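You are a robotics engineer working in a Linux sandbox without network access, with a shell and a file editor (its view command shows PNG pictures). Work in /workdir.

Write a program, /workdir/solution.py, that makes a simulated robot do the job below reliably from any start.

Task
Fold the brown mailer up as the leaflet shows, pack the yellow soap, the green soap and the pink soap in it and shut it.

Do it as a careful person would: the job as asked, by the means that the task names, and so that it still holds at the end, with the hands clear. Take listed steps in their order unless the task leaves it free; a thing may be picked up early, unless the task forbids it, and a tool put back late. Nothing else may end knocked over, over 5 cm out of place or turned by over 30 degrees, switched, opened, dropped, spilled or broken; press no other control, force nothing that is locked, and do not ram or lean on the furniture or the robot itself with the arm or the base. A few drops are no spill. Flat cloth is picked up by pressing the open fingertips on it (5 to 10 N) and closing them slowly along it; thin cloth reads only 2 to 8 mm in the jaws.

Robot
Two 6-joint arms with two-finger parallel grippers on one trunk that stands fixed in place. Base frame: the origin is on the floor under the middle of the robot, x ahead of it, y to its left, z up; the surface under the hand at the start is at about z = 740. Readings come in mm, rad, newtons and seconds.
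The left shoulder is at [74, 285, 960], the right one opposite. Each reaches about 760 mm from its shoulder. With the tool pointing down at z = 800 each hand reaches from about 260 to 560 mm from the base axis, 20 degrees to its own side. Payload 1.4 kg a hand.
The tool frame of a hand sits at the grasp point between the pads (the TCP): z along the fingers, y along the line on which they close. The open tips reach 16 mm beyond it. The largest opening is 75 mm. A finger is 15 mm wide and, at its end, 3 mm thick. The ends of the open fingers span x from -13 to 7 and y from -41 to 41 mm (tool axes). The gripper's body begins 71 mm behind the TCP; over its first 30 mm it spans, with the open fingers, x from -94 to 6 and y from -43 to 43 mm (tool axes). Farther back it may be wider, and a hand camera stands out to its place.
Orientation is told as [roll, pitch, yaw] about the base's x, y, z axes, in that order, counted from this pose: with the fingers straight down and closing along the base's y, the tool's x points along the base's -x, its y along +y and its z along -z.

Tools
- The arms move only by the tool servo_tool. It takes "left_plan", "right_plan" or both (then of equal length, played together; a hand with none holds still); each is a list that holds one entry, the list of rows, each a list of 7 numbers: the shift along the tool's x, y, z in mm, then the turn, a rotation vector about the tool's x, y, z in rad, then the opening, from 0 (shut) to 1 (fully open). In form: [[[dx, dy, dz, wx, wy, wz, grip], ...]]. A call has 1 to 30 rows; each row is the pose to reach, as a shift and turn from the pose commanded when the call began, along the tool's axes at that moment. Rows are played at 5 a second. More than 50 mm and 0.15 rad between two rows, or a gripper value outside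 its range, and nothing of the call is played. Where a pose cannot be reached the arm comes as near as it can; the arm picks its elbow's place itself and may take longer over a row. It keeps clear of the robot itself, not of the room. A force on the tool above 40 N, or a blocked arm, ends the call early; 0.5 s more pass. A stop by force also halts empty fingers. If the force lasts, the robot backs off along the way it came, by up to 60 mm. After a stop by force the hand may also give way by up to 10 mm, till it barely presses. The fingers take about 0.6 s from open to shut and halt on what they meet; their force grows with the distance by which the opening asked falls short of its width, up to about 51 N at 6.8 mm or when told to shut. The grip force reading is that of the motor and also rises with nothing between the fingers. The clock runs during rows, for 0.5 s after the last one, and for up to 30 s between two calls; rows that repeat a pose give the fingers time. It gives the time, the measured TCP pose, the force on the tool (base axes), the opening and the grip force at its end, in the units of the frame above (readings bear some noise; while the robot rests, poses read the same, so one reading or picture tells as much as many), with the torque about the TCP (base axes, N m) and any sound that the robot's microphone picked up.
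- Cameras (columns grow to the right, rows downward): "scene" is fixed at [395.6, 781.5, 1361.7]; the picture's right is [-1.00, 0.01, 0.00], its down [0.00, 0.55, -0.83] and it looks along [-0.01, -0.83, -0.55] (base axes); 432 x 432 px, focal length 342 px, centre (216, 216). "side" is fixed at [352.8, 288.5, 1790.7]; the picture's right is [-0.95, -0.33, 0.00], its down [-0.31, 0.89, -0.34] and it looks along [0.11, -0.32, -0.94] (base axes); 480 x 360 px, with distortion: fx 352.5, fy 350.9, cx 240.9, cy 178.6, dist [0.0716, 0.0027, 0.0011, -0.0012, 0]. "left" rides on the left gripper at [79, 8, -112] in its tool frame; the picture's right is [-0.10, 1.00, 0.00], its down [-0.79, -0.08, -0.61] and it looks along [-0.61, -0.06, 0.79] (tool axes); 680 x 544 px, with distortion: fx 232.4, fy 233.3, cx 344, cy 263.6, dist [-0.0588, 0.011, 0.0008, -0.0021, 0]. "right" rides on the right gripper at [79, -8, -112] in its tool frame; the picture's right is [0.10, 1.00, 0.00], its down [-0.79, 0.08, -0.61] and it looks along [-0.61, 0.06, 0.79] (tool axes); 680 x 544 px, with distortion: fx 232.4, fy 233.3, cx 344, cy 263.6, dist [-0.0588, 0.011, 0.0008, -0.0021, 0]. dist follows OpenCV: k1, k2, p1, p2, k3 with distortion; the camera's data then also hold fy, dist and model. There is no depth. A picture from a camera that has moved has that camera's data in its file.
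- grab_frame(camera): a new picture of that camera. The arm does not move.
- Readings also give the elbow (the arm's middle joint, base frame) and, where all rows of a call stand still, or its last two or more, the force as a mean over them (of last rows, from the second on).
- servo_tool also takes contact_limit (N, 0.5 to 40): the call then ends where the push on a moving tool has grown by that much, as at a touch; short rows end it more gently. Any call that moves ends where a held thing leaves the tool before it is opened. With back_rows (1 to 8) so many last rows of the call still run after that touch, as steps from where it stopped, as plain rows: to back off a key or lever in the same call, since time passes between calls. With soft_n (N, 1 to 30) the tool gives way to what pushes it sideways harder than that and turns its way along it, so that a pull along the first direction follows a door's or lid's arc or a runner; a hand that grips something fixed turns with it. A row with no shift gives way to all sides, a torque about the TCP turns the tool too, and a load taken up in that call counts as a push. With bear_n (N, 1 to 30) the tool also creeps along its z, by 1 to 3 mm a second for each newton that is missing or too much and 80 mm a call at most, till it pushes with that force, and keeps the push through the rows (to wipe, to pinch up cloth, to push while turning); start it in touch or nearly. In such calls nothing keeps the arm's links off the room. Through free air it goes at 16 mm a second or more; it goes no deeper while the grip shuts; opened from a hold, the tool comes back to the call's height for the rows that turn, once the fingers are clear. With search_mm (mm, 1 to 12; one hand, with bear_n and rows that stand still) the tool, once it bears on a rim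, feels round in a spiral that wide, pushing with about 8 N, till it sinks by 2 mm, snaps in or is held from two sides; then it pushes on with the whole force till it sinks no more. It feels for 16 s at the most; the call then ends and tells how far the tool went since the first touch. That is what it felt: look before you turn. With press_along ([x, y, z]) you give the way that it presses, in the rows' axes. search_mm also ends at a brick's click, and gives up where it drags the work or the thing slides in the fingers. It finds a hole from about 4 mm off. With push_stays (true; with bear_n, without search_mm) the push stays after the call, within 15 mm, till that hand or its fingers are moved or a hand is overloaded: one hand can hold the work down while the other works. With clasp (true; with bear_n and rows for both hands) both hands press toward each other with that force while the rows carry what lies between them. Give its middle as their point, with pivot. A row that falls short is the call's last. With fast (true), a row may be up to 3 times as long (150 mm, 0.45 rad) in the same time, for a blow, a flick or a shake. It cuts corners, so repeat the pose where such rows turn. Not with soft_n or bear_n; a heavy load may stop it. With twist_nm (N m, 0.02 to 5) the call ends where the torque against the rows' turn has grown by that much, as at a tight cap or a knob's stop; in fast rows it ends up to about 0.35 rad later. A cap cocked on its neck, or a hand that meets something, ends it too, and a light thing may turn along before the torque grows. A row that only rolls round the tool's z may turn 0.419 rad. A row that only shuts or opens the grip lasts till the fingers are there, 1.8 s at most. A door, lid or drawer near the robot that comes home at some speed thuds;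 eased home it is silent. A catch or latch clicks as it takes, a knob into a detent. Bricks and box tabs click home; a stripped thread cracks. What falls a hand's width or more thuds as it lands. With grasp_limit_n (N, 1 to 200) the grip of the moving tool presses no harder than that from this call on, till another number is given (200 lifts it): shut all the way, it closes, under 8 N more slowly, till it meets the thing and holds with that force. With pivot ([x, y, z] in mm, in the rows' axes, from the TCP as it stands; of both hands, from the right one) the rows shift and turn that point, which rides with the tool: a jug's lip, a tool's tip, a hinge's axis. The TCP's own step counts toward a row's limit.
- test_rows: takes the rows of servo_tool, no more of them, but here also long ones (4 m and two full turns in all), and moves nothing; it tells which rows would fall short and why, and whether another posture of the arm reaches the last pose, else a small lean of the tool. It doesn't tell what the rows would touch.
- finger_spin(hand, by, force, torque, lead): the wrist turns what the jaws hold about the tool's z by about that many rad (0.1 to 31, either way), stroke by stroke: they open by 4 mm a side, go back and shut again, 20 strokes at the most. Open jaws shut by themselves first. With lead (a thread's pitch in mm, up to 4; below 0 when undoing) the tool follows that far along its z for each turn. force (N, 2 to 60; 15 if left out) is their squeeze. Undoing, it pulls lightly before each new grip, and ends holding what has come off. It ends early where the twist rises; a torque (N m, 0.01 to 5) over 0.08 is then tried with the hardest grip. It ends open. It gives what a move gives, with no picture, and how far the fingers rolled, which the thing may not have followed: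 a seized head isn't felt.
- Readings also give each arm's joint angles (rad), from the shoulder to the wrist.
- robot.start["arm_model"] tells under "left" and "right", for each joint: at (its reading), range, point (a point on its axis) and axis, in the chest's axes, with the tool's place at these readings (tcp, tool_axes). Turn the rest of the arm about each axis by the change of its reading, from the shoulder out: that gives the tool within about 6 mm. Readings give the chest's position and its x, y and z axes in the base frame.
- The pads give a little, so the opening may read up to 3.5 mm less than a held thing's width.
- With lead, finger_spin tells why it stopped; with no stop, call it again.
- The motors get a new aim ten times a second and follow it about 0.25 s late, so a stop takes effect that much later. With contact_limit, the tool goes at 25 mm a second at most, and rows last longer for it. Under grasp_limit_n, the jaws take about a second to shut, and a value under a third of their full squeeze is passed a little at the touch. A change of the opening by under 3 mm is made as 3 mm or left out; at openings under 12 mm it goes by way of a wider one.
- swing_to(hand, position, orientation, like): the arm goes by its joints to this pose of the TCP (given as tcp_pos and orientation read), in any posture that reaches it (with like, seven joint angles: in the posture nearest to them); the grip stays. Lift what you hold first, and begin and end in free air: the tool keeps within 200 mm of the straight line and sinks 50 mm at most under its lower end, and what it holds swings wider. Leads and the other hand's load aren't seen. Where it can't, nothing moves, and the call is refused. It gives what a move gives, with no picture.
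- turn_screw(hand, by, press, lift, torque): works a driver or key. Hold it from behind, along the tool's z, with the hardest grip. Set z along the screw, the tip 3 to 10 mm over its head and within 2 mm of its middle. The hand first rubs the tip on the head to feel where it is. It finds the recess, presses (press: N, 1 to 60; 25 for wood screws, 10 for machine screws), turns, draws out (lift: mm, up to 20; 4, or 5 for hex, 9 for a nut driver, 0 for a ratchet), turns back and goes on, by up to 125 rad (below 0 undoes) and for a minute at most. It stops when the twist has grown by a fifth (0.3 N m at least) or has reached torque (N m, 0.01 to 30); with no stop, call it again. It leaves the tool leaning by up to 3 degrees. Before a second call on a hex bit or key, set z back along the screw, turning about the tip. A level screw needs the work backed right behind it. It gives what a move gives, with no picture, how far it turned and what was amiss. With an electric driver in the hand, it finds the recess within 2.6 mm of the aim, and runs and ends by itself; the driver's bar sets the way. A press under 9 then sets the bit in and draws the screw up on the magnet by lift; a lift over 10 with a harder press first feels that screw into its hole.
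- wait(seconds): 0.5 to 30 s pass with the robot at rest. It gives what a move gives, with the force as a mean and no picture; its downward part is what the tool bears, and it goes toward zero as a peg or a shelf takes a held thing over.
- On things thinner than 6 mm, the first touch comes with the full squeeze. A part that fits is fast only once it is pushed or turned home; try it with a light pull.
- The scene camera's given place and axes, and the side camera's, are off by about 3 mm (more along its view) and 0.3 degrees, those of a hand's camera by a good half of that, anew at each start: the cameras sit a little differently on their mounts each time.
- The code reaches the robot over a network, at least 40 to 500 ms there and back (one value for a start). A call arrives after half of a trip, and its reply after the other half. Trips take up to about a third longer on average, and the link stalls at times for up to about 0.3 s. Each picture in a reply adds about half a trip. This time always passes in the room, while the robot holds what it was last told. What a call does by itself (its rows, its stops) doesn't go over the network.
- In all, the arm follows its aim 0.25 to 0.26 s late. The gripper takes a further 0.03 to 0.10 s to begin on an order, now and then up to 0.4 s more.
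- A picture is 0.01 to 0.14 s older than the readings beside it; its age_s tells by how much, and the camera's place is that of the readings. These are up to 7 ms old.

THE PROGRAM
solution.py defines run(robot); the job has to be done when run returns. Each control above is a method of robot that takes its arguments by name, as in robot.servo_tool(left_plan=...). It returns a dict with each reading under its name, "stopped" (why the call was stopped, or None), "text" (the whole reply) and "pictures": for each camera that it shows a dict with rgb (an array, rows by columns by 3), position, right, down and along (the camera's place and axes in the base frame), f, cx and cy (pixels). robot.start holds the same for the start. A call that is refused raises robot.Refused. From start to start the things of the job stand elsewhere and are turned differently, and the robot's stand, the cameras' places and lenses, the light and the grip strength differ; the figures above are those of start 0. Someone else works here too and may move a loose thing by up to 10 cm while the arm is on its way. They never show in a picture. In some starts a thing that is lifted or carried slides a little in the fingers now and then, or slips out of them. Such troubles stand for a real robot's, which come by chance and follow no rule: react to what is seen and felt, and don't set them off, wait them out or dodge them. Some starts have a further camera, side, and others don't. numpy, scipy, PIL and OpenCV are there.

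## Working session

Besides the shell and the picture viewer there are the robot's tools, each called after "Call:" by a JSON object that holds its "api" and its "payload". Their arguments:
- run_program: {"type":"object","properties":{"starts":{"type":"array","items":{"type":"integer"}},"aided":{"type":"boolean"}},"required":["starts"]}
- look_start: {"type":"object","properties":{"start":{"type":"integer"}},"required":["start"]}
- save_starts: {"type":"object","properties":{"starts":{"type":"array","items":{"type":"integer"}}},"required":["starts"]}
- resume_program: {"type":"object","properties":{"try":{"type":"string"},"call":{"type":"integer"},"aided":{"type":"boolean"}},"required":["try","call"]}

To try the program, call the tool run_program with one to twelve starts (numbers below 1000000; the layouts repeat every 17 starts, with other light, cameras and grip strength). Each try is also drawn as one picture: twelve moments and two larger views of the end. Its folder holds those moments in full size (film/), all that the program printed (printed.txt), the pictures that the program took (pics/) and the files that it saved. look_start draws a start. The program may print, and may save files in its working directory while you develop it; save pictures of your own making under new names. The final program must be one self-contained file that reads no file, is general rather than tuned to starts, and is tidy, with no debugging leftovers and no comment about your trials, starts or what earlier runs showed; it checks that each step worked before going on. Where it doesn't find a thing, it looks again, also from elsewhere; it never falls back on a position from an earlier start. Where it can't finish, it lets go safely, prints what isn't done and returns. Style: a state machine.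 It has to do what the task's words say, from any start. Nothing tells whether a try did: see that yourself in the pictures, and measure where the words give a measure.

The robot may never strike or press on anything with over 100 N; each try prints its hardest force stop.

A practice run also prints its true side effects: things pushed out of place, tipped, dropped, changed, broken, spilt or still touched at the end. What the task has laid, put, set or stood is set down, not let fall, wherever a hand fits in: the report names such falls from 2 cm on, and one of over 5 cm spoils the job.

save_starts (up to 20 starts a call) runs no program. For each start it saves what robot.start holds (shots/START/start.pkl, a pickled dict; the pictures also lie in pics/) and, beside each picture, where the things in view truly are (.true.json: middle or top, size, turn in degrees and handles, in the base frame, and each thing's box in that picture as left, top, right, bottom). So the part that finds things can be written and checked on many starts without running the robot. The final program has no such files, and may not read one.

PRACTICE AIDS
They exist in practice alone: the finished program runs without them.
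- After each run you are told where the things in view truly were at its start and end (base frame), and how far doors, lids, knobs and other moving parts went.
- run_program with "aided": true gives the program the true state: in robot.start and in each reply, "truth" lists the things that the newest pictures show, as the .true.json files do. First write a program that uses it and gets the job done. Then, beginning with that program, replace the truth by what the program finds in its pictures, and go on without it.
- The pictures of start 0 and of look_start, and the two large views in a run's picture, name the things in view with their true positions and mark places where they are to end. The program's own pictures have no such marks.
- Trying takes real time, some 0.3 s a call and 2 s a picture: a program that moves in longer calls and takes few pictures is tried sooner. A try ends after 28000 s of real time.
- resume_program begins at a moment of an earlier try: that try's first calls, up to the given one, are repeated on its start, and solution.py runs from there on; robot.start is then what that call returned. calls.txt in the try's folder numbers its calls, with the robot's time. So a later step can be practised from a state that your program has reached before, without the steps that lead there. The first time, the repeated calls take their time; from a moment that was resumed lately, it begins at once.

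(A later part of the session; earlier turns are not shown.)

```bash
cd /workdir; cat src/p4_motion.py src/p5_poses.py
```

```text
# ------------------------------------------------------------------------------------------ motion

class Trouble(Exception):
    """A step did not go as planned."""


def cut_up(starts, paths, step, angle):
    """The hands' paths of (pose, opening) in rows of at most this step and angle, keeping pace with each other."""
    rows, last = {side: [] for side in paths}, dict(starts)
    for i in range(max(map(len, paths.values()))):
        goals = {side: path[min(i, len(path) - 1)] for side, path in paths.items()}
        spans = [np.divide(apart(last[side][0], T), (step, angle)) for side, (T, _) in goals.items()]
        count = max(1, int(np.ceil(np.max(spans) - 1e-6)))
        for side, (T, grip) in goals.items():
            start, old_grip = last[side]
            rows[side] += [(on_the_way(side, start, T, t), old_grip + t * (grip - old_grip))
                           for t in np.arange(1, count + 1) / count]
        last = goals
    return rows


class Arms:
    """Moves the arms through poses as they are read, ahead of the friction in their joints."""

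    def __init__(self, robot):
        self.robot, self.reply, self.heard = robot, robot.start, ''
        self.goal = {side: self.reading(side) for side in BOTH}
        self.sent = dict(self.goal)  # the goal with the allowance for friction
        self.grip = {side: min(self.width(side), WIDEST) for side in BOTH}
        self.lag = {side: np.zeros(6) for side in BOTH}
        self.adrift = set(BOTH)  # hands whose commanded pose is only roughly known

    def reading(self, side):
        name = SIDE_NAME[side]
        R = Rotation.from_euler('xyz', self.reply[name + '_orientation']).as_matrix()
        return pose(R @ TOOL_DOWN, self.reply[name + '_tcp_pos'])

    def width(self, side):
        return self.reply[SIDE_NAME[side] + '_gripper_width']

    def call(self, name, **arguments):
        self.reply = getattr(self.robot, name)(**arguments)
        self.heard += self.reply['text']

    def wait(self, seconds):
        self.call('wait', seconds=seconds)

    def swing(self, side, T):
        """Goes to a pose by the joints, which also makes the commanded pose known again."""
        self.call('swing_to', hand=SIDE_NAME[side], position=T[:3, 3].tolist(),
                  orientation=Rotation.from_matrix(T[:3, :3] @ TOOL_DOWN).as_euler('xyz').tolist(),
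                  like=np.insert(arm_angles(side, T)[0], 2, 0).tolist())
        self.goal[side] = self.sent[side] = self.reading(side) if self.reply['stopped'] else T
        if not self.reply['stopped']:
            self.adrift.discard(side)

    def settle(self, side):
        """Takes stock of a hand that rests in free air."""
        self.goal[side] = self.reading(side)
        if side in self.adrift:
            self.sent[side] = arm_bent(side, self.goal[side], self.lag[side])
        self.lag[side] = arm_angles(side, self.sent[side])[0] - arm_angles(side, self.goal[side])[0]

    def ahead(self, side, rows):
        """The rows with each joint commanded ahead by as much as it will trail."""
        last = arm_angles(side, self.goal[side])[0]
        for T, grip in rows:
            q = arm_angles(side, T)[0]
            self.lag[side] += (np.sign(q - last) * JOINT_LAG - self.lag[side]) * np.minimum(1, np.abs(q - last) / rad(0.15))
            last = q
            yield arm_bent(side, T, self.lag[side]), grip

    def follow(self, paths, step, **options):
        """Plays each hand's path of (pose, opening). Returns why it ended early, or None."""
        rows = cut_up({side: (self.goal[side], self.grip[side]) for side in paths}, paths, step, min(7.5, step / 2.2))
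        rows = {side: list(self.ahead(side, rows[side])) for side in paths}
        rows = cut_up({side: (self.sent[side], self.grip[side]) for side in paths}, rows, 49, 8.4)
        for first in range(0, max(map(len, rows.values())), 30):
            plans = {}
            for side in paths:
                part = [(inv(self.sent[side]) @ T, grip) for T, grip in rows[side][first:first + 30]]
                plans[SIDE_NAME[side] + '_plan'] = [[np.r_[T[:3, 3], logr(T[:3, :3]), np.clip(grip / WIDEST, 0, 1)].tolist()
                                                     for T, grip in part]]
                self.sent[side], self.grip[side] = rows[side][:first + 30][-1]
            self.call('servo_tool', **plans, **options)
            ended = self.reply['stopped'] or ('out of reach' if 'hand out of reach' in self.reply['text'] else None)
            if ended:
                for side in paths:
                    self.goal[side] = self.sent[side] = self.reading(side)
                    self.adrift.add(side)
                return ended
        self.goal |= {side: path[-1][0] for side, path in paths.items()}
        return None


TIP = vec(1.5, 0, 18)  # the end of the shut fingers, in the tool's frame
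Way = namedtuple('Way', 'pose grip force point place', defaults=(None, None, TIP, None))
Way.__doc__ = """A pose for the right hand in the mailer's frame (or in that of `place`); the left hand mirrors it.

On the way there the opening goes to `grip`, and the tool's `point` comes to push with `force`.
"""


def mirrored(side, T):
    return np.diag([side, 1, 1, 1]) @ T @ np.diag([1, side, 1, 1])


def each(sides):
    return sides if isinstance(sides, tuple) else (sides,)


class Hands:
    """Moves the hands in the mailer's frame, and keeps the model up to date from their cameras."""

    def __init__(self, robot):
        self.robot, self.arms = robot, Arms(robot)
        self.model = Model(on_table(*HOME))
        self.mount = {side: nominal_mount(side) for side in BOTH}
        self.meant = dict(self.arms.goal)  # the goals without what is added for pushing
        self.load = {}

    def true_pose(self, side):
        return self.arms.reading(side) @ self.model.error(side)

    def real(self, side):
        """Where the hand is, as a pose for a Way."""
        return mirrored(side, inv(self.model.place) @ self.true_pose(side))

    def held(self, side):
        """Where the hand was last sent, as a pose for a Way."""
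        return mirrored(side, inv(self.model.place) @ self.meant[side] @ self.model.error(side))

    def for_arm(self, side, way):
        """A Way's pose as the arm will read it, without and with what is added for pushing."""
        place = self.model.place if way.place is None else way.place
        T = place @ mirrored(side, way.pose) @ inv(self.model.error(side))
        if way.force is None:
            return T, T
        force = place[:3, :3] @ (way.force * vec(side, 1, 1))
        return T, arm_bent(side, T, arm_give(side, T, force, way.point * vec(1, side, 1)))

    def move(self, sides, *ways, grip=None, step=45, hold=0, may_stop=False, **options):
        """Takes one hand or both through Ways or plain poses, or through what a function gives for each side.

        The opening goes to `grip` at once, rows are at most `step` mm long, and the last one is played
        `hold` more times. An early end raises Trouble, or with `may_stop` is returned.
        """
        paths, meant = {}, {}
        for side in each(sides):
            opening = self.arms.grip[side] = self.arms.grip[side] if grip is None else grip
            paths[side] = []
            for way in ways[0](side) if callable(ways[0]) else ways:
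                way = way if isinstance(way, Way) else Way(way)
                opening = opening if way.grip is None else min(way.grip, WIDEST)
                meant[side], goal = self.for_arm(side, way)
                paths[side].append((goal, opening))
            paths[side] += paths[side][-1:] * hold
        ended = self.arms.follow(paths, step, **options)
        for side in paths:
            self.model.hand_moved(side, 0.04 + np.dot(apart(self.meant[side], meant[side]), (1 / 400, 1 / 60)))
            self.meant[side] = self.arms.goal[side] if ended else meant[side]
        if ended and not may_stop:
            raise Trouble(ended)
        return ended

    def jaws(self, sides, grip, **options):
        """Changes the opening where the hands are."""
        for side in each(sides):
            self.arms.grip[side] = grip
        self.arms.follow({side: [(self.arms.goal[side], grip)] for side in each(sides)}, 45, **options)

    def let_go(self, sides, grip=30, distance=50):
        self.jaws(sides, grip)
        self.move(sides, lambda side: [backed(self.real(side), distance)])

    def view_of(self, picture, side=None):
        """A picture as a View in which the grippers, and a soap in them, are marked."""
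        view = View(picture, side)
        if side:
            view.reading, view.mount = self.arms.reading(side), self.mount[side]
            self.model.aim(view)
        for hand in BOTH:
            parts = hand_parts(self.arms.width(hand))[:-1 if hand == side else None] + self.load.get(hand, [])
            view.hide([apply(self.true_pose(hand), part) for part in parts])
        return view

    def picture(self, camera):
        return self.robot.grab_frame(camera=camera)['pictures'][camera]

    def snap(self, side):
        return self.view_of(self.picture(SIDE_NAME[side]), side)

    def look(self, sides, slid=3, tipped=0.5, free=True):
        """Fits the model to new pictures; `slid` and `tipped` tell how far the mailer may have moved."""
        for side in each(sides) if free else ():
            self.arms.settle(side)
            self.meant[side] = self.arms.goal[side]
        views = [self.snap(side) for side in each(sides)]
        self.model.loosen(slid, tipped)
        best = self.model.updated(views)
        if best.agreement < 0.45:
            moved = self.model.searched(views)
            best = moved if moved.score > best.score + 30 else best
        if best.agreement < 0.2:
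            raise Trouble('the mailer is not as expected')
        self.model = best
        return views


# ------------------------------------------------------------------------------------------- poses
# All are for the right hand, in the mailer's frame: x is outward, y away from the robot, z up.

HOME = 405.0, 0.0  # where both arms reach all round the mailer
FLOOR_EDGE = vec(98.3, 0, -HALF)
BACK_CREASE = vec(0, WALL_Y, 0)


def from_front(point, inward=0, away=0, at=TIP):
    """Fingers down and closing along x, the camera on the robot's side; the tips lean inward and away."""
    R = turn(EY, inward) @ turn(EX, away)
    return tool(vec(*point), R @ -EZ, R @ -EY, at)


def from_side(point, inward=0, away=0, at=TIP):
    """Fingers down and closing along y, the camera on the outer side; the tips lean inward and away."""
    R = turn(EX, away) @ turn(EY, inward)
    return tool(vec(*point), R @ -EZ, R @ EX, at)


READY = from_front((160, -25, 170), 28, 8)


def at_back_ear(out, z, lean, push=0, lift=0):
    """The outer fingertip at a back ear, `out` from the middle, pushing outward and upward."""
    pad = vec(1.5, -15, 18)
    return Way(from_front((out, 76, z), lean, at=pad), 30, vec(push, 0, lift), pad)


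def at_front_wall(out, z, lean, push=0, lift=0):
    """The same at the front wall."""
    pad = vec(5.5, 15, 17.5)
    return Way(from_side((48, -out, z), 20, lean, pad), 30, vec(0, -push, lift), pad)


def on_back_ear(angle, away, out, along):
    """A grip on a standing back ear while the back wall is at this angle."""
    return from_front(apply(about(BACK_CREASE, EX, angle), (EAR_X, WALL_Y + along, out)), 0, away)


def on_front_wall(angle, clear=0):
    reach = 36 + clear
    return from_side((76 + clear * sin(15), -WALL_Y - reach * cos(angle), reach * sin(angle)), 15, 90 - angle)


def at_front_ear(angle, force=0, z=38):
    """The shut fingers' side against the outer face of a standing front ear."""
    along, inward = vec(cos(angle), sin(angle), 0), vec(-sin(angle), cos(angle), 0)
    corner = vec(-5.5, np.interp(angle, (60, 110), (14, -5.3)), 0)
    return Way(from_front(vec(EAR_X, -WALL_Y, z) + 33 * along - HALF * inward - corner), force=force * inward)


def roller(spot, inward=0, away=28, grip=0, y=-8):
    """The inner fingertip at (x, z), where it rolls a side wall."""
    return Way(from_front((spot[0], y, spot[1]), inward, away, (1.5, grip / 2, 17)), grip)


def under_strip(outer, top, inner, along):
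    """The place (x, z) on the outer face of the inner wall when a side strip's creases have these angles."""
    a, b, c = np.cumsum((outer, top, inner))
    return vec(98.3 + 63 * cos(a) + 6.8 * cos(b) + along * cos(c) + 2.5 * sin(c),
               63 * sin(a) + 6.8 * sin(b) + along * sin(c) - 2.5 * cos(c))


def on_soap(away, z=0, y=0):
    """A grip across a soap, in the soap's frame."""
    return from_front((0, y - 13 * away / 27, 2 + z), 0, away, (6.5, 0, 16.5))


def lid_frame(lid):
    """Axes on the lid's crease: z along the lid, y out of its printed face."""
    return pose(turn(EX, lid), (0, WALL_Y, WALL_HEIGHT))


def tuck_frame(lid, tuck):
    return lid_frame(lid) @ pose(turn(EX, tuck), (0, 0, LID_LENGTH))


def on_wing(wing, lid=0):
    return lid_frame(lid) @ pose(turn(EZ, -wing), (86.5, 0, 0)) @ from_side((27, 0, 58), 48)


def on_tuck(lid, tuck):
    return tuck_frame(lid, tuck) @ from_side((50, 0, 26), 45)


def across(a, b, z, at):
    """The Way that has one fingertip at a and the other at b, with the fingers about along z."""
    y = unit(b - a)
    z = unit(z - (z @ y) * y)
    return Way(tool((a + b) / 2, z, np.cross(y, z), at), norm(b - a))


def round_wing(lid, tuck, x, out, along, clear):
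    """The outer fingertip beside a wing, the inner one `clear` above the tuck."""
    outer, inner = apply(lid_frame(lid), (x, -out, along)), apply(tuck_frame(lid, tuck), (x - 33, HALF + clear, 17))
    return across(outer, inner, vec(-0.6, sin(0.6 * lid + 5), -cos(0.6 * lid + 5)), (2, 0, 16.5))


def on_lid(lid, along, x=0, clear=0):
    return apply(lid_frame(lid), (x, HALF + clear, along))


def poke(point, inward, away):
    """The shut fingertips at a point."""
    return Way(from_side(point, inward, away, (4, 0, 17.5)), 0)


def fork(y, z, away, grip=50):
    """The front fingertip at (y, z), where it draws the tuck in while the other one rests on the lid."""
    return Way(from_side((4, y, z), 25, away, (5, grip / 2, 16.5)), grip)
```

```bash
cd /workdir; cat src/p6_job.py
```

```text
# ----------------------------------------------------------------------------------------- the job

class State(Enum):
    """The states; each value names the method that carries it out."""
    FIND = 'find'
    MOVE_SOAP = 'move_soap'
    CENTRE = 'centre'
    BACK_EAR = 'fold_back_ear'
    BACK_WALL = 'raise_back_wall'
    PRY_FRONT = 'pry_front_wall'
    FRONT_WALL = 'raise_front_wall'
    FRONT_EAR = 'fold_front_ear'
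    SIDE_WALL = 'roll_side_wall'
    PACK = 'pack'
    CREASE_WINGS = 'crease_wings'
    CREASE_TUCK = 'crease_tuck'
    WINGS_IN = 'put_wings_in'
    TUCK_IN = 'put_tuck_in'
    PRESS_HOME = 'press_home'
    DONE = 'done'


class Job(Hands):
    """The state machine. Every state begins and ends with both hands clear above the mailer."""

    TRIES = 4
    SOAP_LEAN = 27  # the lean of a grip that keeps the hand clear of the upright lid

    def __init__(self, robot):
        super().__init__(robot)
        self.found = False
        self.home = self.first_home = None
        self.soaps = {}  # the poses of those on the mat
        self.packed = {}  # the slot of each in the mailer: RIGHT, 0 or LEFT
        self.tries = Counter()

    def run(self):
        while True:
            state, *subject = step = self.decide()
            if state is State.DONE:
                print('The mailer is folded, packed and shut.')
                return
            self.tries[step] += 1
            if self.tries[step] > self.TRIES:
                print('Not done: stuck at', state.value.replace('_', ' '), *subject)
                return
            self.carry_out(state, subject)

    def carry_out(self, state, subject):
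        self.arms.heard = ''
        try:
            getattr(self, state.value)(*subject)
            self.survey()
        except (Trouble, self.robot.Refused) as trouble:
            print(f'{state.value}: {trouble}')
            self.recover()

    def decide(self):
        """The next state and its subject, from what the model shows."""
        angle, walls = self.model.angle, [side for side in BOTH if ('outer', side) not in self.model.locked]
        if not self.found:
            return State.FIND,
        for name, soap in self.soaps.items():
            if walls and self.in_the_way(soap) and self.tries[State.MOVE_SOAP, name] < 2:
                return State.MOVE_SOAP, name
        if len(walls) == 2:
            flat = angle('back') < 25
            if self.off(self.first_home if flat else self.home) and self.tries[State.CENTRE, flat] < self.TRIES:
                return State.CENTRE, flat
            for side in BOTH:
                if flat and angle(('back_ear', side)) < 82:
                    return State.BACK_EAR, side
            if flat:
                return State.BACK_WALL,
            if angle('front') < 72:
                return (State.PRY_FRONT,) if angle('front') < 13 else (State.FRONT_WALL,)
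        for side in walls:
            if angle(('front_ear', side)) < 82:
                return State.FRONT_EAR, side
        if walls:
            return State.SIDE_WALL, walls[0]
        for name in SOAP_HUES:
            if name not in self.packed:
                return State.PACK, name
        if angle('lid') < 25:
            if min(angle(('wing', side)) for side in BOTH) < 45:
                return State.CREASE_WINGS,
            return (State.CREASE_TUCK,) if angle('tuck') < 45 else (State.WINGS_IN,)
        if angle('lid') + angle('tuck') < 150:
            return State.TUCK_IN,
        return (State.PRESS_HOME,) if angle('lid') < 86 else (State.DONE,)

    # ---- looking round

    def survey(self):
        """Takes the hands to where they wait, and looks with both."""
        place = on_table(*np.clip(self.model.place[:2, 3], (360, -70), (440, 70)))
        self.move(BOTH, Way(READY, place=place), grip=WIDEST, grasp_limit_n=200)
        for side in sorted(self.arms.adrift):
            self.arms.swing(side, self.arms.goal[side])
        return self.look(BOTH, slid=6)

    def recover(self):
        """Lets go, draws the hands out and up, and looks at every crease afresh."""
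        self.jaws(BOTH, 40, grasp_limit_n=200)
        self.move(BOTH, lambda side: [backed(self.real(side), 45), shifted(backed(self.real(side), 60), z=40)],
                  step=20, may_stop=True)
        for name in INDEX.keys() - self.model.locked.keys() - {'floor'}:
            self.model.expect(name, self.model.angle(name), 25)
        self.survey()

    def fixed_views(self):
        return [self.view_of(self.picture(camera)) for camera in self.robot.start['pictures'] if camera not in SIDE_NAME.values()]

    def find(self):
        """Finds the blank and the soaps, and chooses where to work."""
        for side in BOTH:
            self.arms.swing(side, self.for_arm(side, Way(shifted(READY, z=30), place=on_table(*HOME)))[0])
        self.jaws(BOTH, WIDEST)
        views = []
        for side in BOTH:
            picture = self.picture(SIDE_NAME[side])
            mount, seen = find_mount(View(picture, side), self.arms.width(side))
            self.mount[side] = mount if seen > 0.4 else self.mount[side]
            views.append(self.view_of(picture, side))
        fixed = self.fixed_views()
        place, fit = max(find_blank(fixed), find_blank(views), key=lambda found: found[1])
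        if fit < 0.3:
            raise Trouble('the blank is not seen')
        self.model = Model(place)
        views = self.look(BOTH) + fixed
        self.note_soaps(views)
        self.choose_home(views)
        self.found = True

    def note_soaps(self, views):
        """Notes where the soaps on the mat are; later views count before earlier ones."""
        for view in views:
            for name, (soap, _) in find_soaps(view, SOAP_HUES.keys() - self.packed.keys()).items():
                self.soaps[name] = soap

    def choose_home(self, views):
        """Where the mailer is worked on: midway between the soaps, and short of what stands behind the flat blank."""
        ys = [soap[1, 3] for soap in self.soaps.values()]
        y = np.clip((min([y for y in ys if y > 0], default=300) + max([y for y in ys if y < 0], default=-300)) / 2, -25, 25)
        far = max(apply(self.model.place, outline)[:, 0].max() for outline in OUTLINE)
        while far < 660 and on_mat(views, patch(far + 20, y, 0, 100)) > 0.85:
            far += 10
        self.home, self.first_home = on_table(HOME[0], y), on_table(np.clip(far - 273, 300, 375), y)

    def off(self, home):
        distance, angle = apart(self.model.place, home)
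        return distance > 22 or angle > 7

    # ---- placing the mailer

    def centre(self, flat):
        """Slides the mailer to its place under two fingertips."""
        start, goal = self.model.place, self.first_home if flat else self.home
        spots = np.array([(x, y, 0) for x in range(-210, 211, 10) for y in range(-100, 200, 10)], float)
        spots = spots[(panel_at(spots[:, None] + 16 * np.vstack([np.eye(3), -np.eye(3)])) != 255).all(1)]
        if any(self.model.angle(name) > 8 for name in INDEX):
            spots = spots[(np.abs(spots[:, 0]) > 145) & (np.abs(spots[:, 1]) < 25)]

        def finger(side, share, z, force=0):
            wanted = (385, -100 * side, TABLE)
            spot = min(spots, key=lambda p: sum(norm(apply(T, p) - wanted) ** 2 for T in (start, goal)))
            return Way(from_front((0, 0, z), 8), force=-force * EZ, place=on_table(*apply(between(start, goal, share), spot)[:2]))

        self.move(BOTH, lambda side: [finger(side, 0, 100), finger(side, 0, 22)], grip=0)
        self.look(BOTH)
        if apart(self.model.place, start)[0] > 12:
            return
        self.move(BOTH, lambda side: [finger(side, 0, 1.5), finger(side, 0, 0, 4)], step=8)
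        self.move(BOTH, lambda side: [finger(side, share, 0, 4) for share in np.linspace(0, 1, 9)]
                  + [finger(side, 1, z) for z in (0, 2, 4, 7, 30, 100)], step=14)
        self.model.put(goal, 12, 5)

    def carry_home(self, sides):
        """Slides the mailer to its place with hands that grip it."""
        if apart(self.model.place, self.home)[0] > 8 or apart(self.model.place, self.home)[1] > 3:
            self.move(sides, lambda side: [Way(shifted(self.held(side), z=z), place=place)
                                           for z, place in ((2, None), (2, self.home), (0, self.home))], step=18)
            self.model.put(self.home, 6, 3)

    # ---- front and back walls, and their ears

    def pin(self, side, T, force):
        """Holds the blank down with the shut fingertips. Returns the Way that does so."""
        self.move(side, shifted(T, z=75), shifted(T, z=14), grip=0)
        self.look(side)
        way = Way(shifted(T, z=-1), force=-force * EZ)
        self.move(side, T, way, step=6)
        return way

    def push_flap(self, side, pin, ways, step):
        """One hand goes through these Ways, while the one that pins the blank pushes back."""
        holding = self.held(-side)
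        back = [Way(holding, force=pin.force + way.force * (1, -1, 0)) for way in ways]
        self.move(BOTH, lambda hand: ways if hand == side else back, step=step)

    def fold_flap(self, side, pin, name, finger, crease, length, under, force):
        """Gets a fingertip under a raised flap and folds it far over, so that it springs back to upright."""
        def lifting(a):
            z = max(length * sin(a) - under * cos(20), 2)
            return finger(crease + length * cos(a) - under * sin(20), z, 20, -0.5 * force * sin(a), 0.5)

        def pressing(a, f):
            reach, lean = 0.77 * length, np.interp(a, (90, 150), (20, 10))
            return finger(crease + reach * cos(a) + HALF * sin(a), reach * sin(a) - HALF * cos(a), lean, -f * sin(a), f * cos(a))

        first = np.clip(self.model.angle(name), 12, 60)
        self.push_flap(side, pin, [finger(crease + length + 6, 2, 20), *map(lifting, np.arange(first, 70, 8))], 10)
        self.model.expect(name, 66, 12)
        self.look(side, free=False)
        if self.model.angle(name) < 35:
            self.move(side, finger(crease + length + 8, 75, 15))
            return
        over = [pressing(a, force * np.interp(a, (78, 156), (0.5, 1))) for a in np.linspace(78, 156, 7)]
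        self.push_flap(side, pin, over, 12)
        self.arms.wait(5)
        self.push_flap(side, pin, [pressing(135, force / 3), pressing(112, 0), pressing(90, 0), finger(crease + 14, 90, 10)], 20)
        self.model.expect(name, 85, 22)

    def fold_back_ear(self, side):
        """Pries an ear up by its cut edge, and folds it."""
        ear, edge, length = ('back_ear', side), EAR_X + 48.2, 48.2
        pin = self.pin(-side, from_front((55, 76, HALF), 10), 16)
        self.move(side, at_back_ear(edge + 8, 75, 10), at_back_ear(edge + 8, 16, 10))
        self.look(side)
        for _ in range(3):
            if self.model.angle(ear) > 9:
                self.fold_flap(side, pin, ear, at_back_ear, EAR_X, length, 9, 3.5)
                break
            ways = [at_back_ear(edge + 6, 3, 10), at_back_ear(edge + 6, -1, 10, 0, -2), at_back_ear(edge, -1, 10, -4, -2)]
            ways += [at_back_ear(EAR_X + np.sqrt(length ** 2 - z ** 2), z - 2, 10, -4) for z in range(4, 37, 4)]
            self.push_flap(side, pin, ways + [at_back_ear(edge + 8, 36, 10), at_back_ear(edge + 8, 16, 15)], 7)
            self.model.expect(ear, 12, 9)
            self.look(side)
        self.rise(BOTH)

    def rise(self, sides, z=90):
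        """Lifts the hands straight up till the fingertips are at least this high."""
        def ways(side):
            T = self.real(side)
            return [shifted(T, z=8), shifted(T, z=max(8, z - apply(T, TIP)[2]))]

        self.move(sides, ways)

    def raise_back_wall(self):
        """Takes the back wall by its ears, and creases it."""
        def low(angle):
            return on_back_ear(angle, angle - 5, 14, 22)

        def high(angle):
            return on_back_ear(angle, angle - 50, 28, 16)

        self.move(BOTH, backed(low(0), 90), backed(low(0), 50), grip=36)
        self.look(BOTH)
        self.move(BOTH, low(0), step=15)
        self.jaws(BOTH, 0)
        self.move(BOTH, *(shifted(low(angle), z=-1) for angle in range(5, 51, 5)), step=12)
        self.model.expect('back', 48, 9)
        self.look(BOTH, slid=6, tipped=1, free=False)
        for side in BOTH:
            self.jaws(side, 24)
            self.move(side, on_back_ear(50, 25, 24, 18), high(50))
            self.jaws(side, 0)
        self.carry_home(BOTH)
        self.move(BOTH, *(shifted(high(angle), z=-1) for angle in range(55, 98, 6)), step=12)
        self.arms.wait(4)
        self.move(BOTH, high(85), high(72), high(58))
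        self.model.expect('back', 46, 10)
        self.let_go(BOTH)

    def nearer_hand(self):
        return RIGHT if self.model.place[1, 3] < 0 else LEFT

    def pry_front_wall(self):
        """Pinches the front wall's edge, with one fingertip bearing on its face, and turns it up."""
        side, inner = self.nearer_hand(), 115.5 + 3.5 - 74

        def pinch(grip, lean, z, force=0):
            pad = vec(1.5, -grip / 2, 17.5)
            return Way(from_side((50, -inner, z), 0, lean, pad), force=-force * EZ, point=pad)

        self.move(side, pinch(74, 4, 110), pinch(74, 4, 14), grip=74)
        self.look(side)
        self.move(side, pinch(74, 4, 2), pinch(74, 4, 0, 23), step=7)
        self.move(side, pinch(70.5, 4, 0, 23), grip=0, grasp_limit_n=6)
        self.move(side, *(pinch(70.5, lean, 0, 23) for lean in np.linspace(4, -34, 6)))
        self.move(side, pinch(70.5, -34, 0, 12), grip=WIDEST, grasp_limit_n=200)
        self.move(side, pinch(70.5, -30, 14), pinch(74, 0, 70), pinch(74, 0, 120))
        self.model.expect('front', 15, 10)

    def raise_front_wall(self):
        side, lean = self.nearer_hand(), vec(-sin(24), sin(3), -cos(24))
        self.move(side, at_front_wall(125, 120, 10))
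        pin = self.pin(-side, tool(vec(32, 20, HALF), lean, vec(cos(59), -sin(59), 0), TIP), 22)
        self.move(side, at_front_wall(124, 70, 15), at_front_wall(124, 16, 20))
        self.look(side)
        self.fold_flap(side, pin, 'front', at_front_wall, WALL_Y, 64, 20, 6)
        self.rise(BOTH, 110)

    def fold_front_ear(self, side):
        """One hand holds the front wall upright, and the other pushes an ear round."""
        ear, wall = ('front_ear', side), self.model.angle('front')
        self.move(-side, on_front_wall(90, 80), on_front_wall(wall, 42), grip=40)
        self.look(-side)
        self.move(-side, on_front_wall(wall), step=15)
        self.jaws(-side, 0)
        self.move(-side, on_front_wall(91))
        self.carry_home(-side)
        self.move(-side, Way(self.held(-side), force=-10 * EZ))
        self.model.expect('front', 91, 3)
        first = min(self.model.angle(ear), 60) - 28
        self.move(side, at_front_ear(first, z=110), at_front_ear(first, z=74), grip=0)
        self.look(side, slid=5)
        self.move(side, at_front_ear(first), *(at_front_ear(a, np.interp(a, (-20, 150), (0, 4)))
< truncated 10 characters >                                     for a in np.linspace(first, 158, 14)), step=14)
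        self.arms.wait(5)
        self.move(side, at_front_ear(125, 1), at_front_ear(95), at_front_ear(75), at_front_ear(75, z=100), step=20)
        self.model.expect(ear, 85, 25)
        self.let_go(-side, distance=60)

    # ---- side walls

    def hold_back_wall(self, side):
        """Takes the back wall by an ear, and stands it nearly upright."""
        def grip(angle):
            return on_back_ear(angle, angle - 42, 17, 36)

        now = self.model.angle('back')
        self.move(side, backed(on_back_ear(now, 15, 17, 36), 60), backed(on_back_ear(now, 6, 17, 36), 36), grip=34)
        self.look(side)
        now = self.model.angle('back')
        self.move(side, grip(now), step=15)
        self.jaws(side, 0)
        self.carry_home(side)
        self.move(side, *(shifted(grip(angle), z=-1) for angle in np.linspace(now, 84, 7)), step=14)
        self.model.expect('back', 82, 6)
        self.look(side, slid=5, free=False)

    def hold_side_wall(self, side):
        self.move(side, roller((78, 110), grip=34, y=-35), roller((78, 76), grip=34, y=-22))
        self.look(side)
        self.move(side, roller((78, 30), grip=34), step=20)
        self.jaws(side, 0)
        self.carry_home(side)

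    def roll_side_wall(self, side):
        """One hand tips the mailer; the other gets under the side strip, and rolls it over the ears."""
        first = not self.model.locked
        (self.hold_back_wall if first else self.hold_side_wall)(-side)
        self.move(side, roller((250, 100), 40, 10), roller((250, 45), 40, 10))
        self.look(side, slid=5)
        holding = self.held(-side)
        self.move(-side, about(FLOOR_EDGE, EY, 14) @ holding, step=12)
        self.move(side, roller((245, 22), 40, 10), roller((205, 18), 40, 10), step=20)
        self.move(-side, Way(holding, force=-8 * EZ), step=12)
        self.move(side, *(roller(under_strip(a, a / 5, a / 5, 40), *rest)
                          for a, *rest in ((20, 40, 15, 0), (32, 35, 22, 0), (45, 30, 28, 30), (60, 25, 28, 60))), step=14)
        self.expect_strip(side, 66, 7, 6, 7)
        self.look(side, slid=5, tipped=1)
        self.move(side, roller(under_strip(73, 14, 16, 42), 25, grip=66), roller(under_strip(82, 18, 30, 42), 25, grip=66),
                  roller(under_strip(88, 22, 45, 40), 27, grip=64), roller(under_strip(90, 25, 62, 40), 27, grip=60),
                  step=14, contact_limit=16)
        self.expect_strip(side, 90, 60, 14, 8)
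        self.look(side, slid=4, tipped=1)
        if first:
            upright = about(BACK_CREASE, EX, np.clip(91 - self.model.angle('back'), 0, 14)) @ self.held(-side)
            self.move(-side, Way(upright, force=-8 * EZ), step=8)
            self.model.expect('back', 90, 3)
        self.move(side, roller((56, 53), 16, grip=52), roller((58, 40), 8, grip=46), roller((62, 26), 3, grip=40),
                  roller((70, 19), grip=32), roller((80, 17), grip=22), roller((87, 18), grip=14), step=14, contact_limit=20)
        self.expect_strip(side, 90, 72, 100, 8)
        for _ in range(4):
            self.move(side, roller((90, 19), grip=10), grip=0, hold=3, grasp_limit_n=200)
            self.move(side, self.held(side), shifted(self.held(side), z=-13), grip=0, step=4, hold=1, grasp_limit_n=8)
            if 'heard: click' in self.arms.heard:
                self.model.lock(side)
                break
            self.jaws(side, 16, grasp_limit_n=200)
        self.jaws(BOTH, 34, grasp_limit_n=200)
        self.move(BOTH, lambda hand: [backed(self.real(hand), 75)], step=25)
        if ('outer', side) not in self.model.locked:
            raise Trouble('the tabs did not click')

    def expect_strip(self, side, outer, top, inner, sd):
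        for name, angle in (('outer', outer), ('top', top), ('inner', inner)):
            self.model.expect((name, side), angle, sd)

    # ---- soaps

    def hand_for(self, soap):
        return RIGHT if soap[1, 3] < self.home[1, 3] else LEFT

    def ease_at(self, soap, lean):
        side = self.hand_for(soap)
        return min(ease(side, soap @ on_soap(lean, z)) for z in (0, 45))

    def crowds(self, soap):
        """Whether a soap lies where the blank or a hand will be."""
        x, y = soap[:2, 3]
        return np.hypot(x - np.clip(x, self.first_home[0, 3], self.home[0, 3]), y - self.home[1, 3]) < 290

    def in_the_way(self, soap):
        return self.crowds(soap) or self.ease_at(soap, self.SOAP_LEAN) < 6

    def locate(self, name):
        """Looks for a soap with the fixed cameras, then with the hands from several places."""
        self.soaps.pop(name, None)
        self.note_soaps(self.fixed_views())
        for x, y in ((400, 300), (330, 360), (480, 340)):
            for side in BOTH:
                if name not in self.soaps:
                    self.move(side, Way(from_front((y, 0, 190), 0, 5), place=on_table(x, 0)), grip=WIDEST)
                    self.note_soaps([self.snap(side)])
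        if name not in self.soaps:
            raise Trouble(f'the {name} soap is not seen')

    def take(self, name, lean):
        """Grips a soap that lies on the mat. Returns the hand."""
        for _ in range(3):
            if name not in self.soaps:
                self.locate(name)
            side = self.hand_for(self.soaps[name])
            for z, y in ((120, 15), (45, 0), (45, 0)):
                aim = self.soaps[name]
                self.move(side, Way(on_soap(lean, z, y), place=aim), grip=WIDEST, grasp_limit_n=200)
                self.arms.settle(side)
                del self.soaps[name]
                self.note_soaps([self.snap(side)])
                if name not in self.soaps or (z < 100 and apart(aim, self.soaps[name])[0] < 12):
                    break
            if name in self.soaps:
                self.move(side, Way(on_soap(lean), place=self.soaps[name]), step=15, contact_limit=15, may_stop=True)
                self.move(side, self.held(side), grip=0, hold=2, grasp_limit_n=10)
                if self.holds_soap(side):
                    self.load[side] = [apply(inv(on_soap(lean)), SOAP_CORNERS * 1.15)]
                    return side
                self.jaws(side, WIDEST, grasp_limit_n=200)
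                del self.soaps[name]
            self.rise(side, 140)
        raise Trouble(f'the {name} soap could not be gripped')

    def holds_soap(self, side):
        return 36 < self.arms.width(side) < 47

    def move_soap(self, name):
        """Moves a soap to free mat, where it is out of the way and easy to take."""
        views = self.fixed_views() + [self.snap(side) for side in BOTH]
        self.note_soaps(views[::-1])
        soap = self.soaps[name]
        side = self.hand_for(soap)
        spots = [on_table(x, -side * y, 0) @ pose(turn(EZ, -90), (0, 0, -HALF)) for x in range(340, 561, 15) for y in range(270, 430, 12)]
        spots = [spot for spot in spots if not self.crowds(shifted(spot, y=side * 12)) and self.ease_at(spot, self.SOAP_LEAN) > 12]

        def merit(spot):
            points = patch(*spot[:2, 3], 55, 50)
            points = points[norm(points[:, :2] - soap[:2, 3], axis=1) > 45]
            return on_mat(views, points) - apart(spot, soap)[0] / 2000

        spot = max(spots, key=merit)
        lean = max((0, 8), key=lambda lean: self.ease_at(soap, lean))
        side = self.take(name, lean)
        start = self.soaps.pop(name)
        spot[2, 3] = start[2, 3]
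        self.move(side, Way(on_soap(lean, 14), place=start), Way(on_soap(lean, 14), place=spot), step=25)
        self.move(side, Way(on_soap(lean, -6), place=spot), step=10, contact_limit=8, may_stop=True)
        self.load.clear()
        self.jaws(side, WIDEST, grasp_limit_n=200)
        self.rise(side, 130)
        self.note_soaps([self.snap(side)])

    def pack(self, name):
        """Sets a soap down in a free third of the mailer."""
        side = self.take(name, self.SOAP_LEAN)
        slot = next(slot for slot in (side, 0, -side) if slot not in self.packed.values())
        lean = -10 * slot * side

        def above(z, y=0):
            return shifted(about(vec(0, 0, 0), EY, lean) @ on_soap(self.SOAP_LEAN), 53 * slot * side, 4 + y, HALF + 0.35 * abs(lean) + z)

        start = self.soaps.pop(name)
        self.move(side, Way(on_soap(self.SOAP_LEAN, 20), place=start), shifted(above(30, -25), x=150), shifted(above(90, -25), x=120),
                  above(90, -20), above(72, -6), step=30)
        self.look(side)
        self.move(side, above(30), above(-3), step=15, contact_limit=8, may_stop=True)
        if not self.holds_soap(side) or apply(self.real(side), TIP)[2] > 22:
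            raise Trouble(f'the {name} soap did not go in')
        self.load.clear()
        self.jaws(side, 50)
        self.move(side, above(30), above(70, -8), above(110, -25))
        self.packed[name] = slot
        self.model.cover_floor()

    # ---- the lid

    def crease_wings(self):
        """Takes the lid by both wings, and creases one after the other."""
        def wings(right, left):
            self.move(BOTH, lambda side: [shifted(on_wing(angle), z=-1) for angle in (right if side == RIGHT else left)])

        now = {side: self.model.angle(('wing', side)) for side in BOTH}
        self.move(BOTH, lambda side: [shifted(backed(on_wing(now[side]), 85), y=-25), backed(on_wing(now[side]), 52)], grip=40)
        self.look(BOTH)
        self.move(BOTH, lambda side: [on_wing(now[side])], step=18)
        self.jaws(BOTH, 0)
        self.carry_home(BOTH)
        wings(np.linspace(now[RIGHT], 120, 11), np.linspace(now[LEFT], 35, 11))
        self.arms.wait(2)
        wings(np.linspace(120, 35, 9), np.linspace(35, 120, 9))
        self.arms.wait(2)
        wings(np.linspace(35, 62, 6), np.linspace(120, 62, 6))
        for side in BOTH:
            self.model.expect(('wing', side), 60, 12)
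        self.let_go(BOTH, distance=70)

    def crease_tuck(self):
        """The left hand holds the lid by a wing, and the right one turns the tuck."""
        wing, lid, tuck = (self.model.angle(name) for name in (('wing', LEFT), 'lid', 'tuck'))
        self.move(BOTH, lambda side: [backed(on_tuck(lid, tuck) if side == RIGHT else on_wing(wing, lid), d) for d in (85, 60)], grip=40)
        self.look(BOTH)
        wing, lid, tuck = (self.model.angle(name) for name in (('wing', LEFT), 'lid', 'tuck'))

        def bend(angles, **options):
            self.move(BOTH, lambda side: [on_tuck(*pair) if side == RIGHT else shifted(on_wing(wing, pair[0]), z=-1)
                                          for pair in angles], **options)

        bend([(lid, tuck)], step=20)
        self.jaws(BOTH, 0)
        bend(np.linspace((lid, tuck), (-30, 112), 11), step=25)
        self.arms.wait(3)
        bend([(-20, 95), (-10, 75), (0, 62)], step=25)
        self.model.expect('lid', 0, 7)
        self.model.expect('tuck', 58, 12)
        self.let_go(BOTH, distance=70)

    def put_wings_in(self):
        """Both hands squeeze the wings in and lower the lid between the side walls; then one creases the lid."""
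        lid, tuck = self.model.angle('lid'), self.model.angle('tuck')
        self.move(BOTH, round_wing(lid, tuck, 160, 26, 75, 20), round_wing(lid, tuck, 124, 26, 64, 12))
        self.look(BOTH)
        lid, tuck = self.model.angle('lid'), self.model.angle('tuck')
        self.move(BOTH, round_wing(lid, tuck, 105, 30, 64, 10), round_wing(lid, tuck, 88, 33, 64, 6), step=10)
        for side in BOTH:
            self.model.expect(('wing', side), 92, 7)
        self.look(BOTH)
        self.move(BOTH, *(round_wing(angle, tuck + bend, 87, 32, 62, clear) for angle, bend, clear
                          in ((lid + 2, 4, -2), (12, 10, -3), (25, 14, -3.5), (42, 16, -3.5))), step=12)
        self.model.expect('lid', 42, 9)
        self.model.expect('tuck', tuck + 12, 9)
        self.move(RIGHT, shifted(self.held(RIGHT), 10, -8, 14), shifted(self.held(RIGHT), 10, -25, 30))
        self.move(RIGHT, poke(on_lid(42, 84, 15) + 35 * EZ, 18, 10))
        self.look(RIGHT, slid=6)
        self.move(RIGHT, poke(on_lid(40, 84, 15), 18, 10), poke(on_lid(48, 84, 15), 18, 10), step=10)
        self.move(LEFT, shifted(self.held(LEFT), 20, z=10), shifted(self.held(LEFT), 110, -20, 40))
        self.move(RIGHT, *(poke(on_lid(angle, 84, 15), 18, 10) for angle in np.linspace(52, 78, 5)), step=10, contact_limit=20)
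        self.arms.wait(3)
        self.move(RIGHT, *(poke(on_lid(angle, 84, 15), 18, 10) for angle in (65, 55, 45)),
                  poke(on_lid(42, 84, 15) + 35 * EZ, 18, 10), step=15)
        self.model.expect('lid', 46, 10)
        self.model.expect('tuck', tuck, 9)

    def put_tuck_in(self):
        """The left hand backs the mailer, and the right one draws the tuck in behind the front wall."""
        def backing(y, z):
            return poke((0, WALL_Y + y, WALL_HEIGHT + z), 48, -12)

        def at_tuck(lid, tuck, away, clear=0):
            return fork(*apply(tuck_frame(lid, tuck), (0, HALF + clear, 42))[1:], away)

        self.move(RIGHT, poke((30, -85, 160), 15, 25))
        self.move(LEFT, shifted(backing(22, 45).pose, x=60), backing(22, 15), grip=0)
        self.look(LEFT)
        self.move(LEFT, backing(16, -14), backing(4, -14), step=15)
        self.move(RIGHT, at_tuck(self.model.angle('lid'), self.model.angle('tuck'), 25, 22), grip=50)
        self.look(RIGHT)
        lid, tuck = self.model.angle('lid'), self.model.angle('tuck')
        self.move(RIGHT, at_tuck(lid, tuck + 5, 25), at_tuck(49, 82, 25), at_tuck(50, 98, 22), step=8, contact_limit=22)
        self.model.expect('lid', 54, 7)
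        self.model.expect('tuck', 100, 8)
        self.look(RIGHT, slid=6)
        self.move(RIGHT, at_tuck(50, 110, 20), fork(-37.5, 84, 15), fork(-39.5, 78, 13), step=8, contact_limit=22)
        self.model.expect('lid', 58, 6)
        self.model.expect('tuck', 117, 7)
        self.look(RIGHT, slid=5)
        self.move(RIGHT, fork(-41.5, 72, 12), fork(-48.5, 71, 10), step=8, contact_limit=22)
        self.move(LEFT, *(shifted(self.held(LEFT), *shift) for shift in ((0, 15, 5), (60, 20, 60), (160, -20, 80))))
        self.move(RIGHT, fork(-52.5, 73, 8, 55), fork(-60.5, 75, 4, 58), step=8)
        self.move(RIGHT, shifted(self.held(RIGHT), y=-12, z=70), step=20)
        self.model.expect('lid', 58, 10)
        self.model.expect('tuck', 95, 20)

    def press_home(self):
        lid = self.model.angle('lid')
        self.move(RIGHT, poke(on_lid(lid, 82) + 50 * EZ, 12, 8), poke(on_lid(lid, 82) + 20 * EZ, 12, 8))
        self.look(RIGHT)
        self.move(RIGHT, *(poke(on_lid(angle, 82), 12, 8) for angle in np.linspace(lid, 90, 4)),
                  poke(on_lid(90, 82, clear=-8), 12, 8), step=8, hold=2, contact_limit=20, may_stop=True)
        self.rise(RIGHT, 150)
        self.model.expect('lid', 86, 9)
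        self.model.expect('tuck', 92, 6)


def run(robot):
    Job(robot).run()
```

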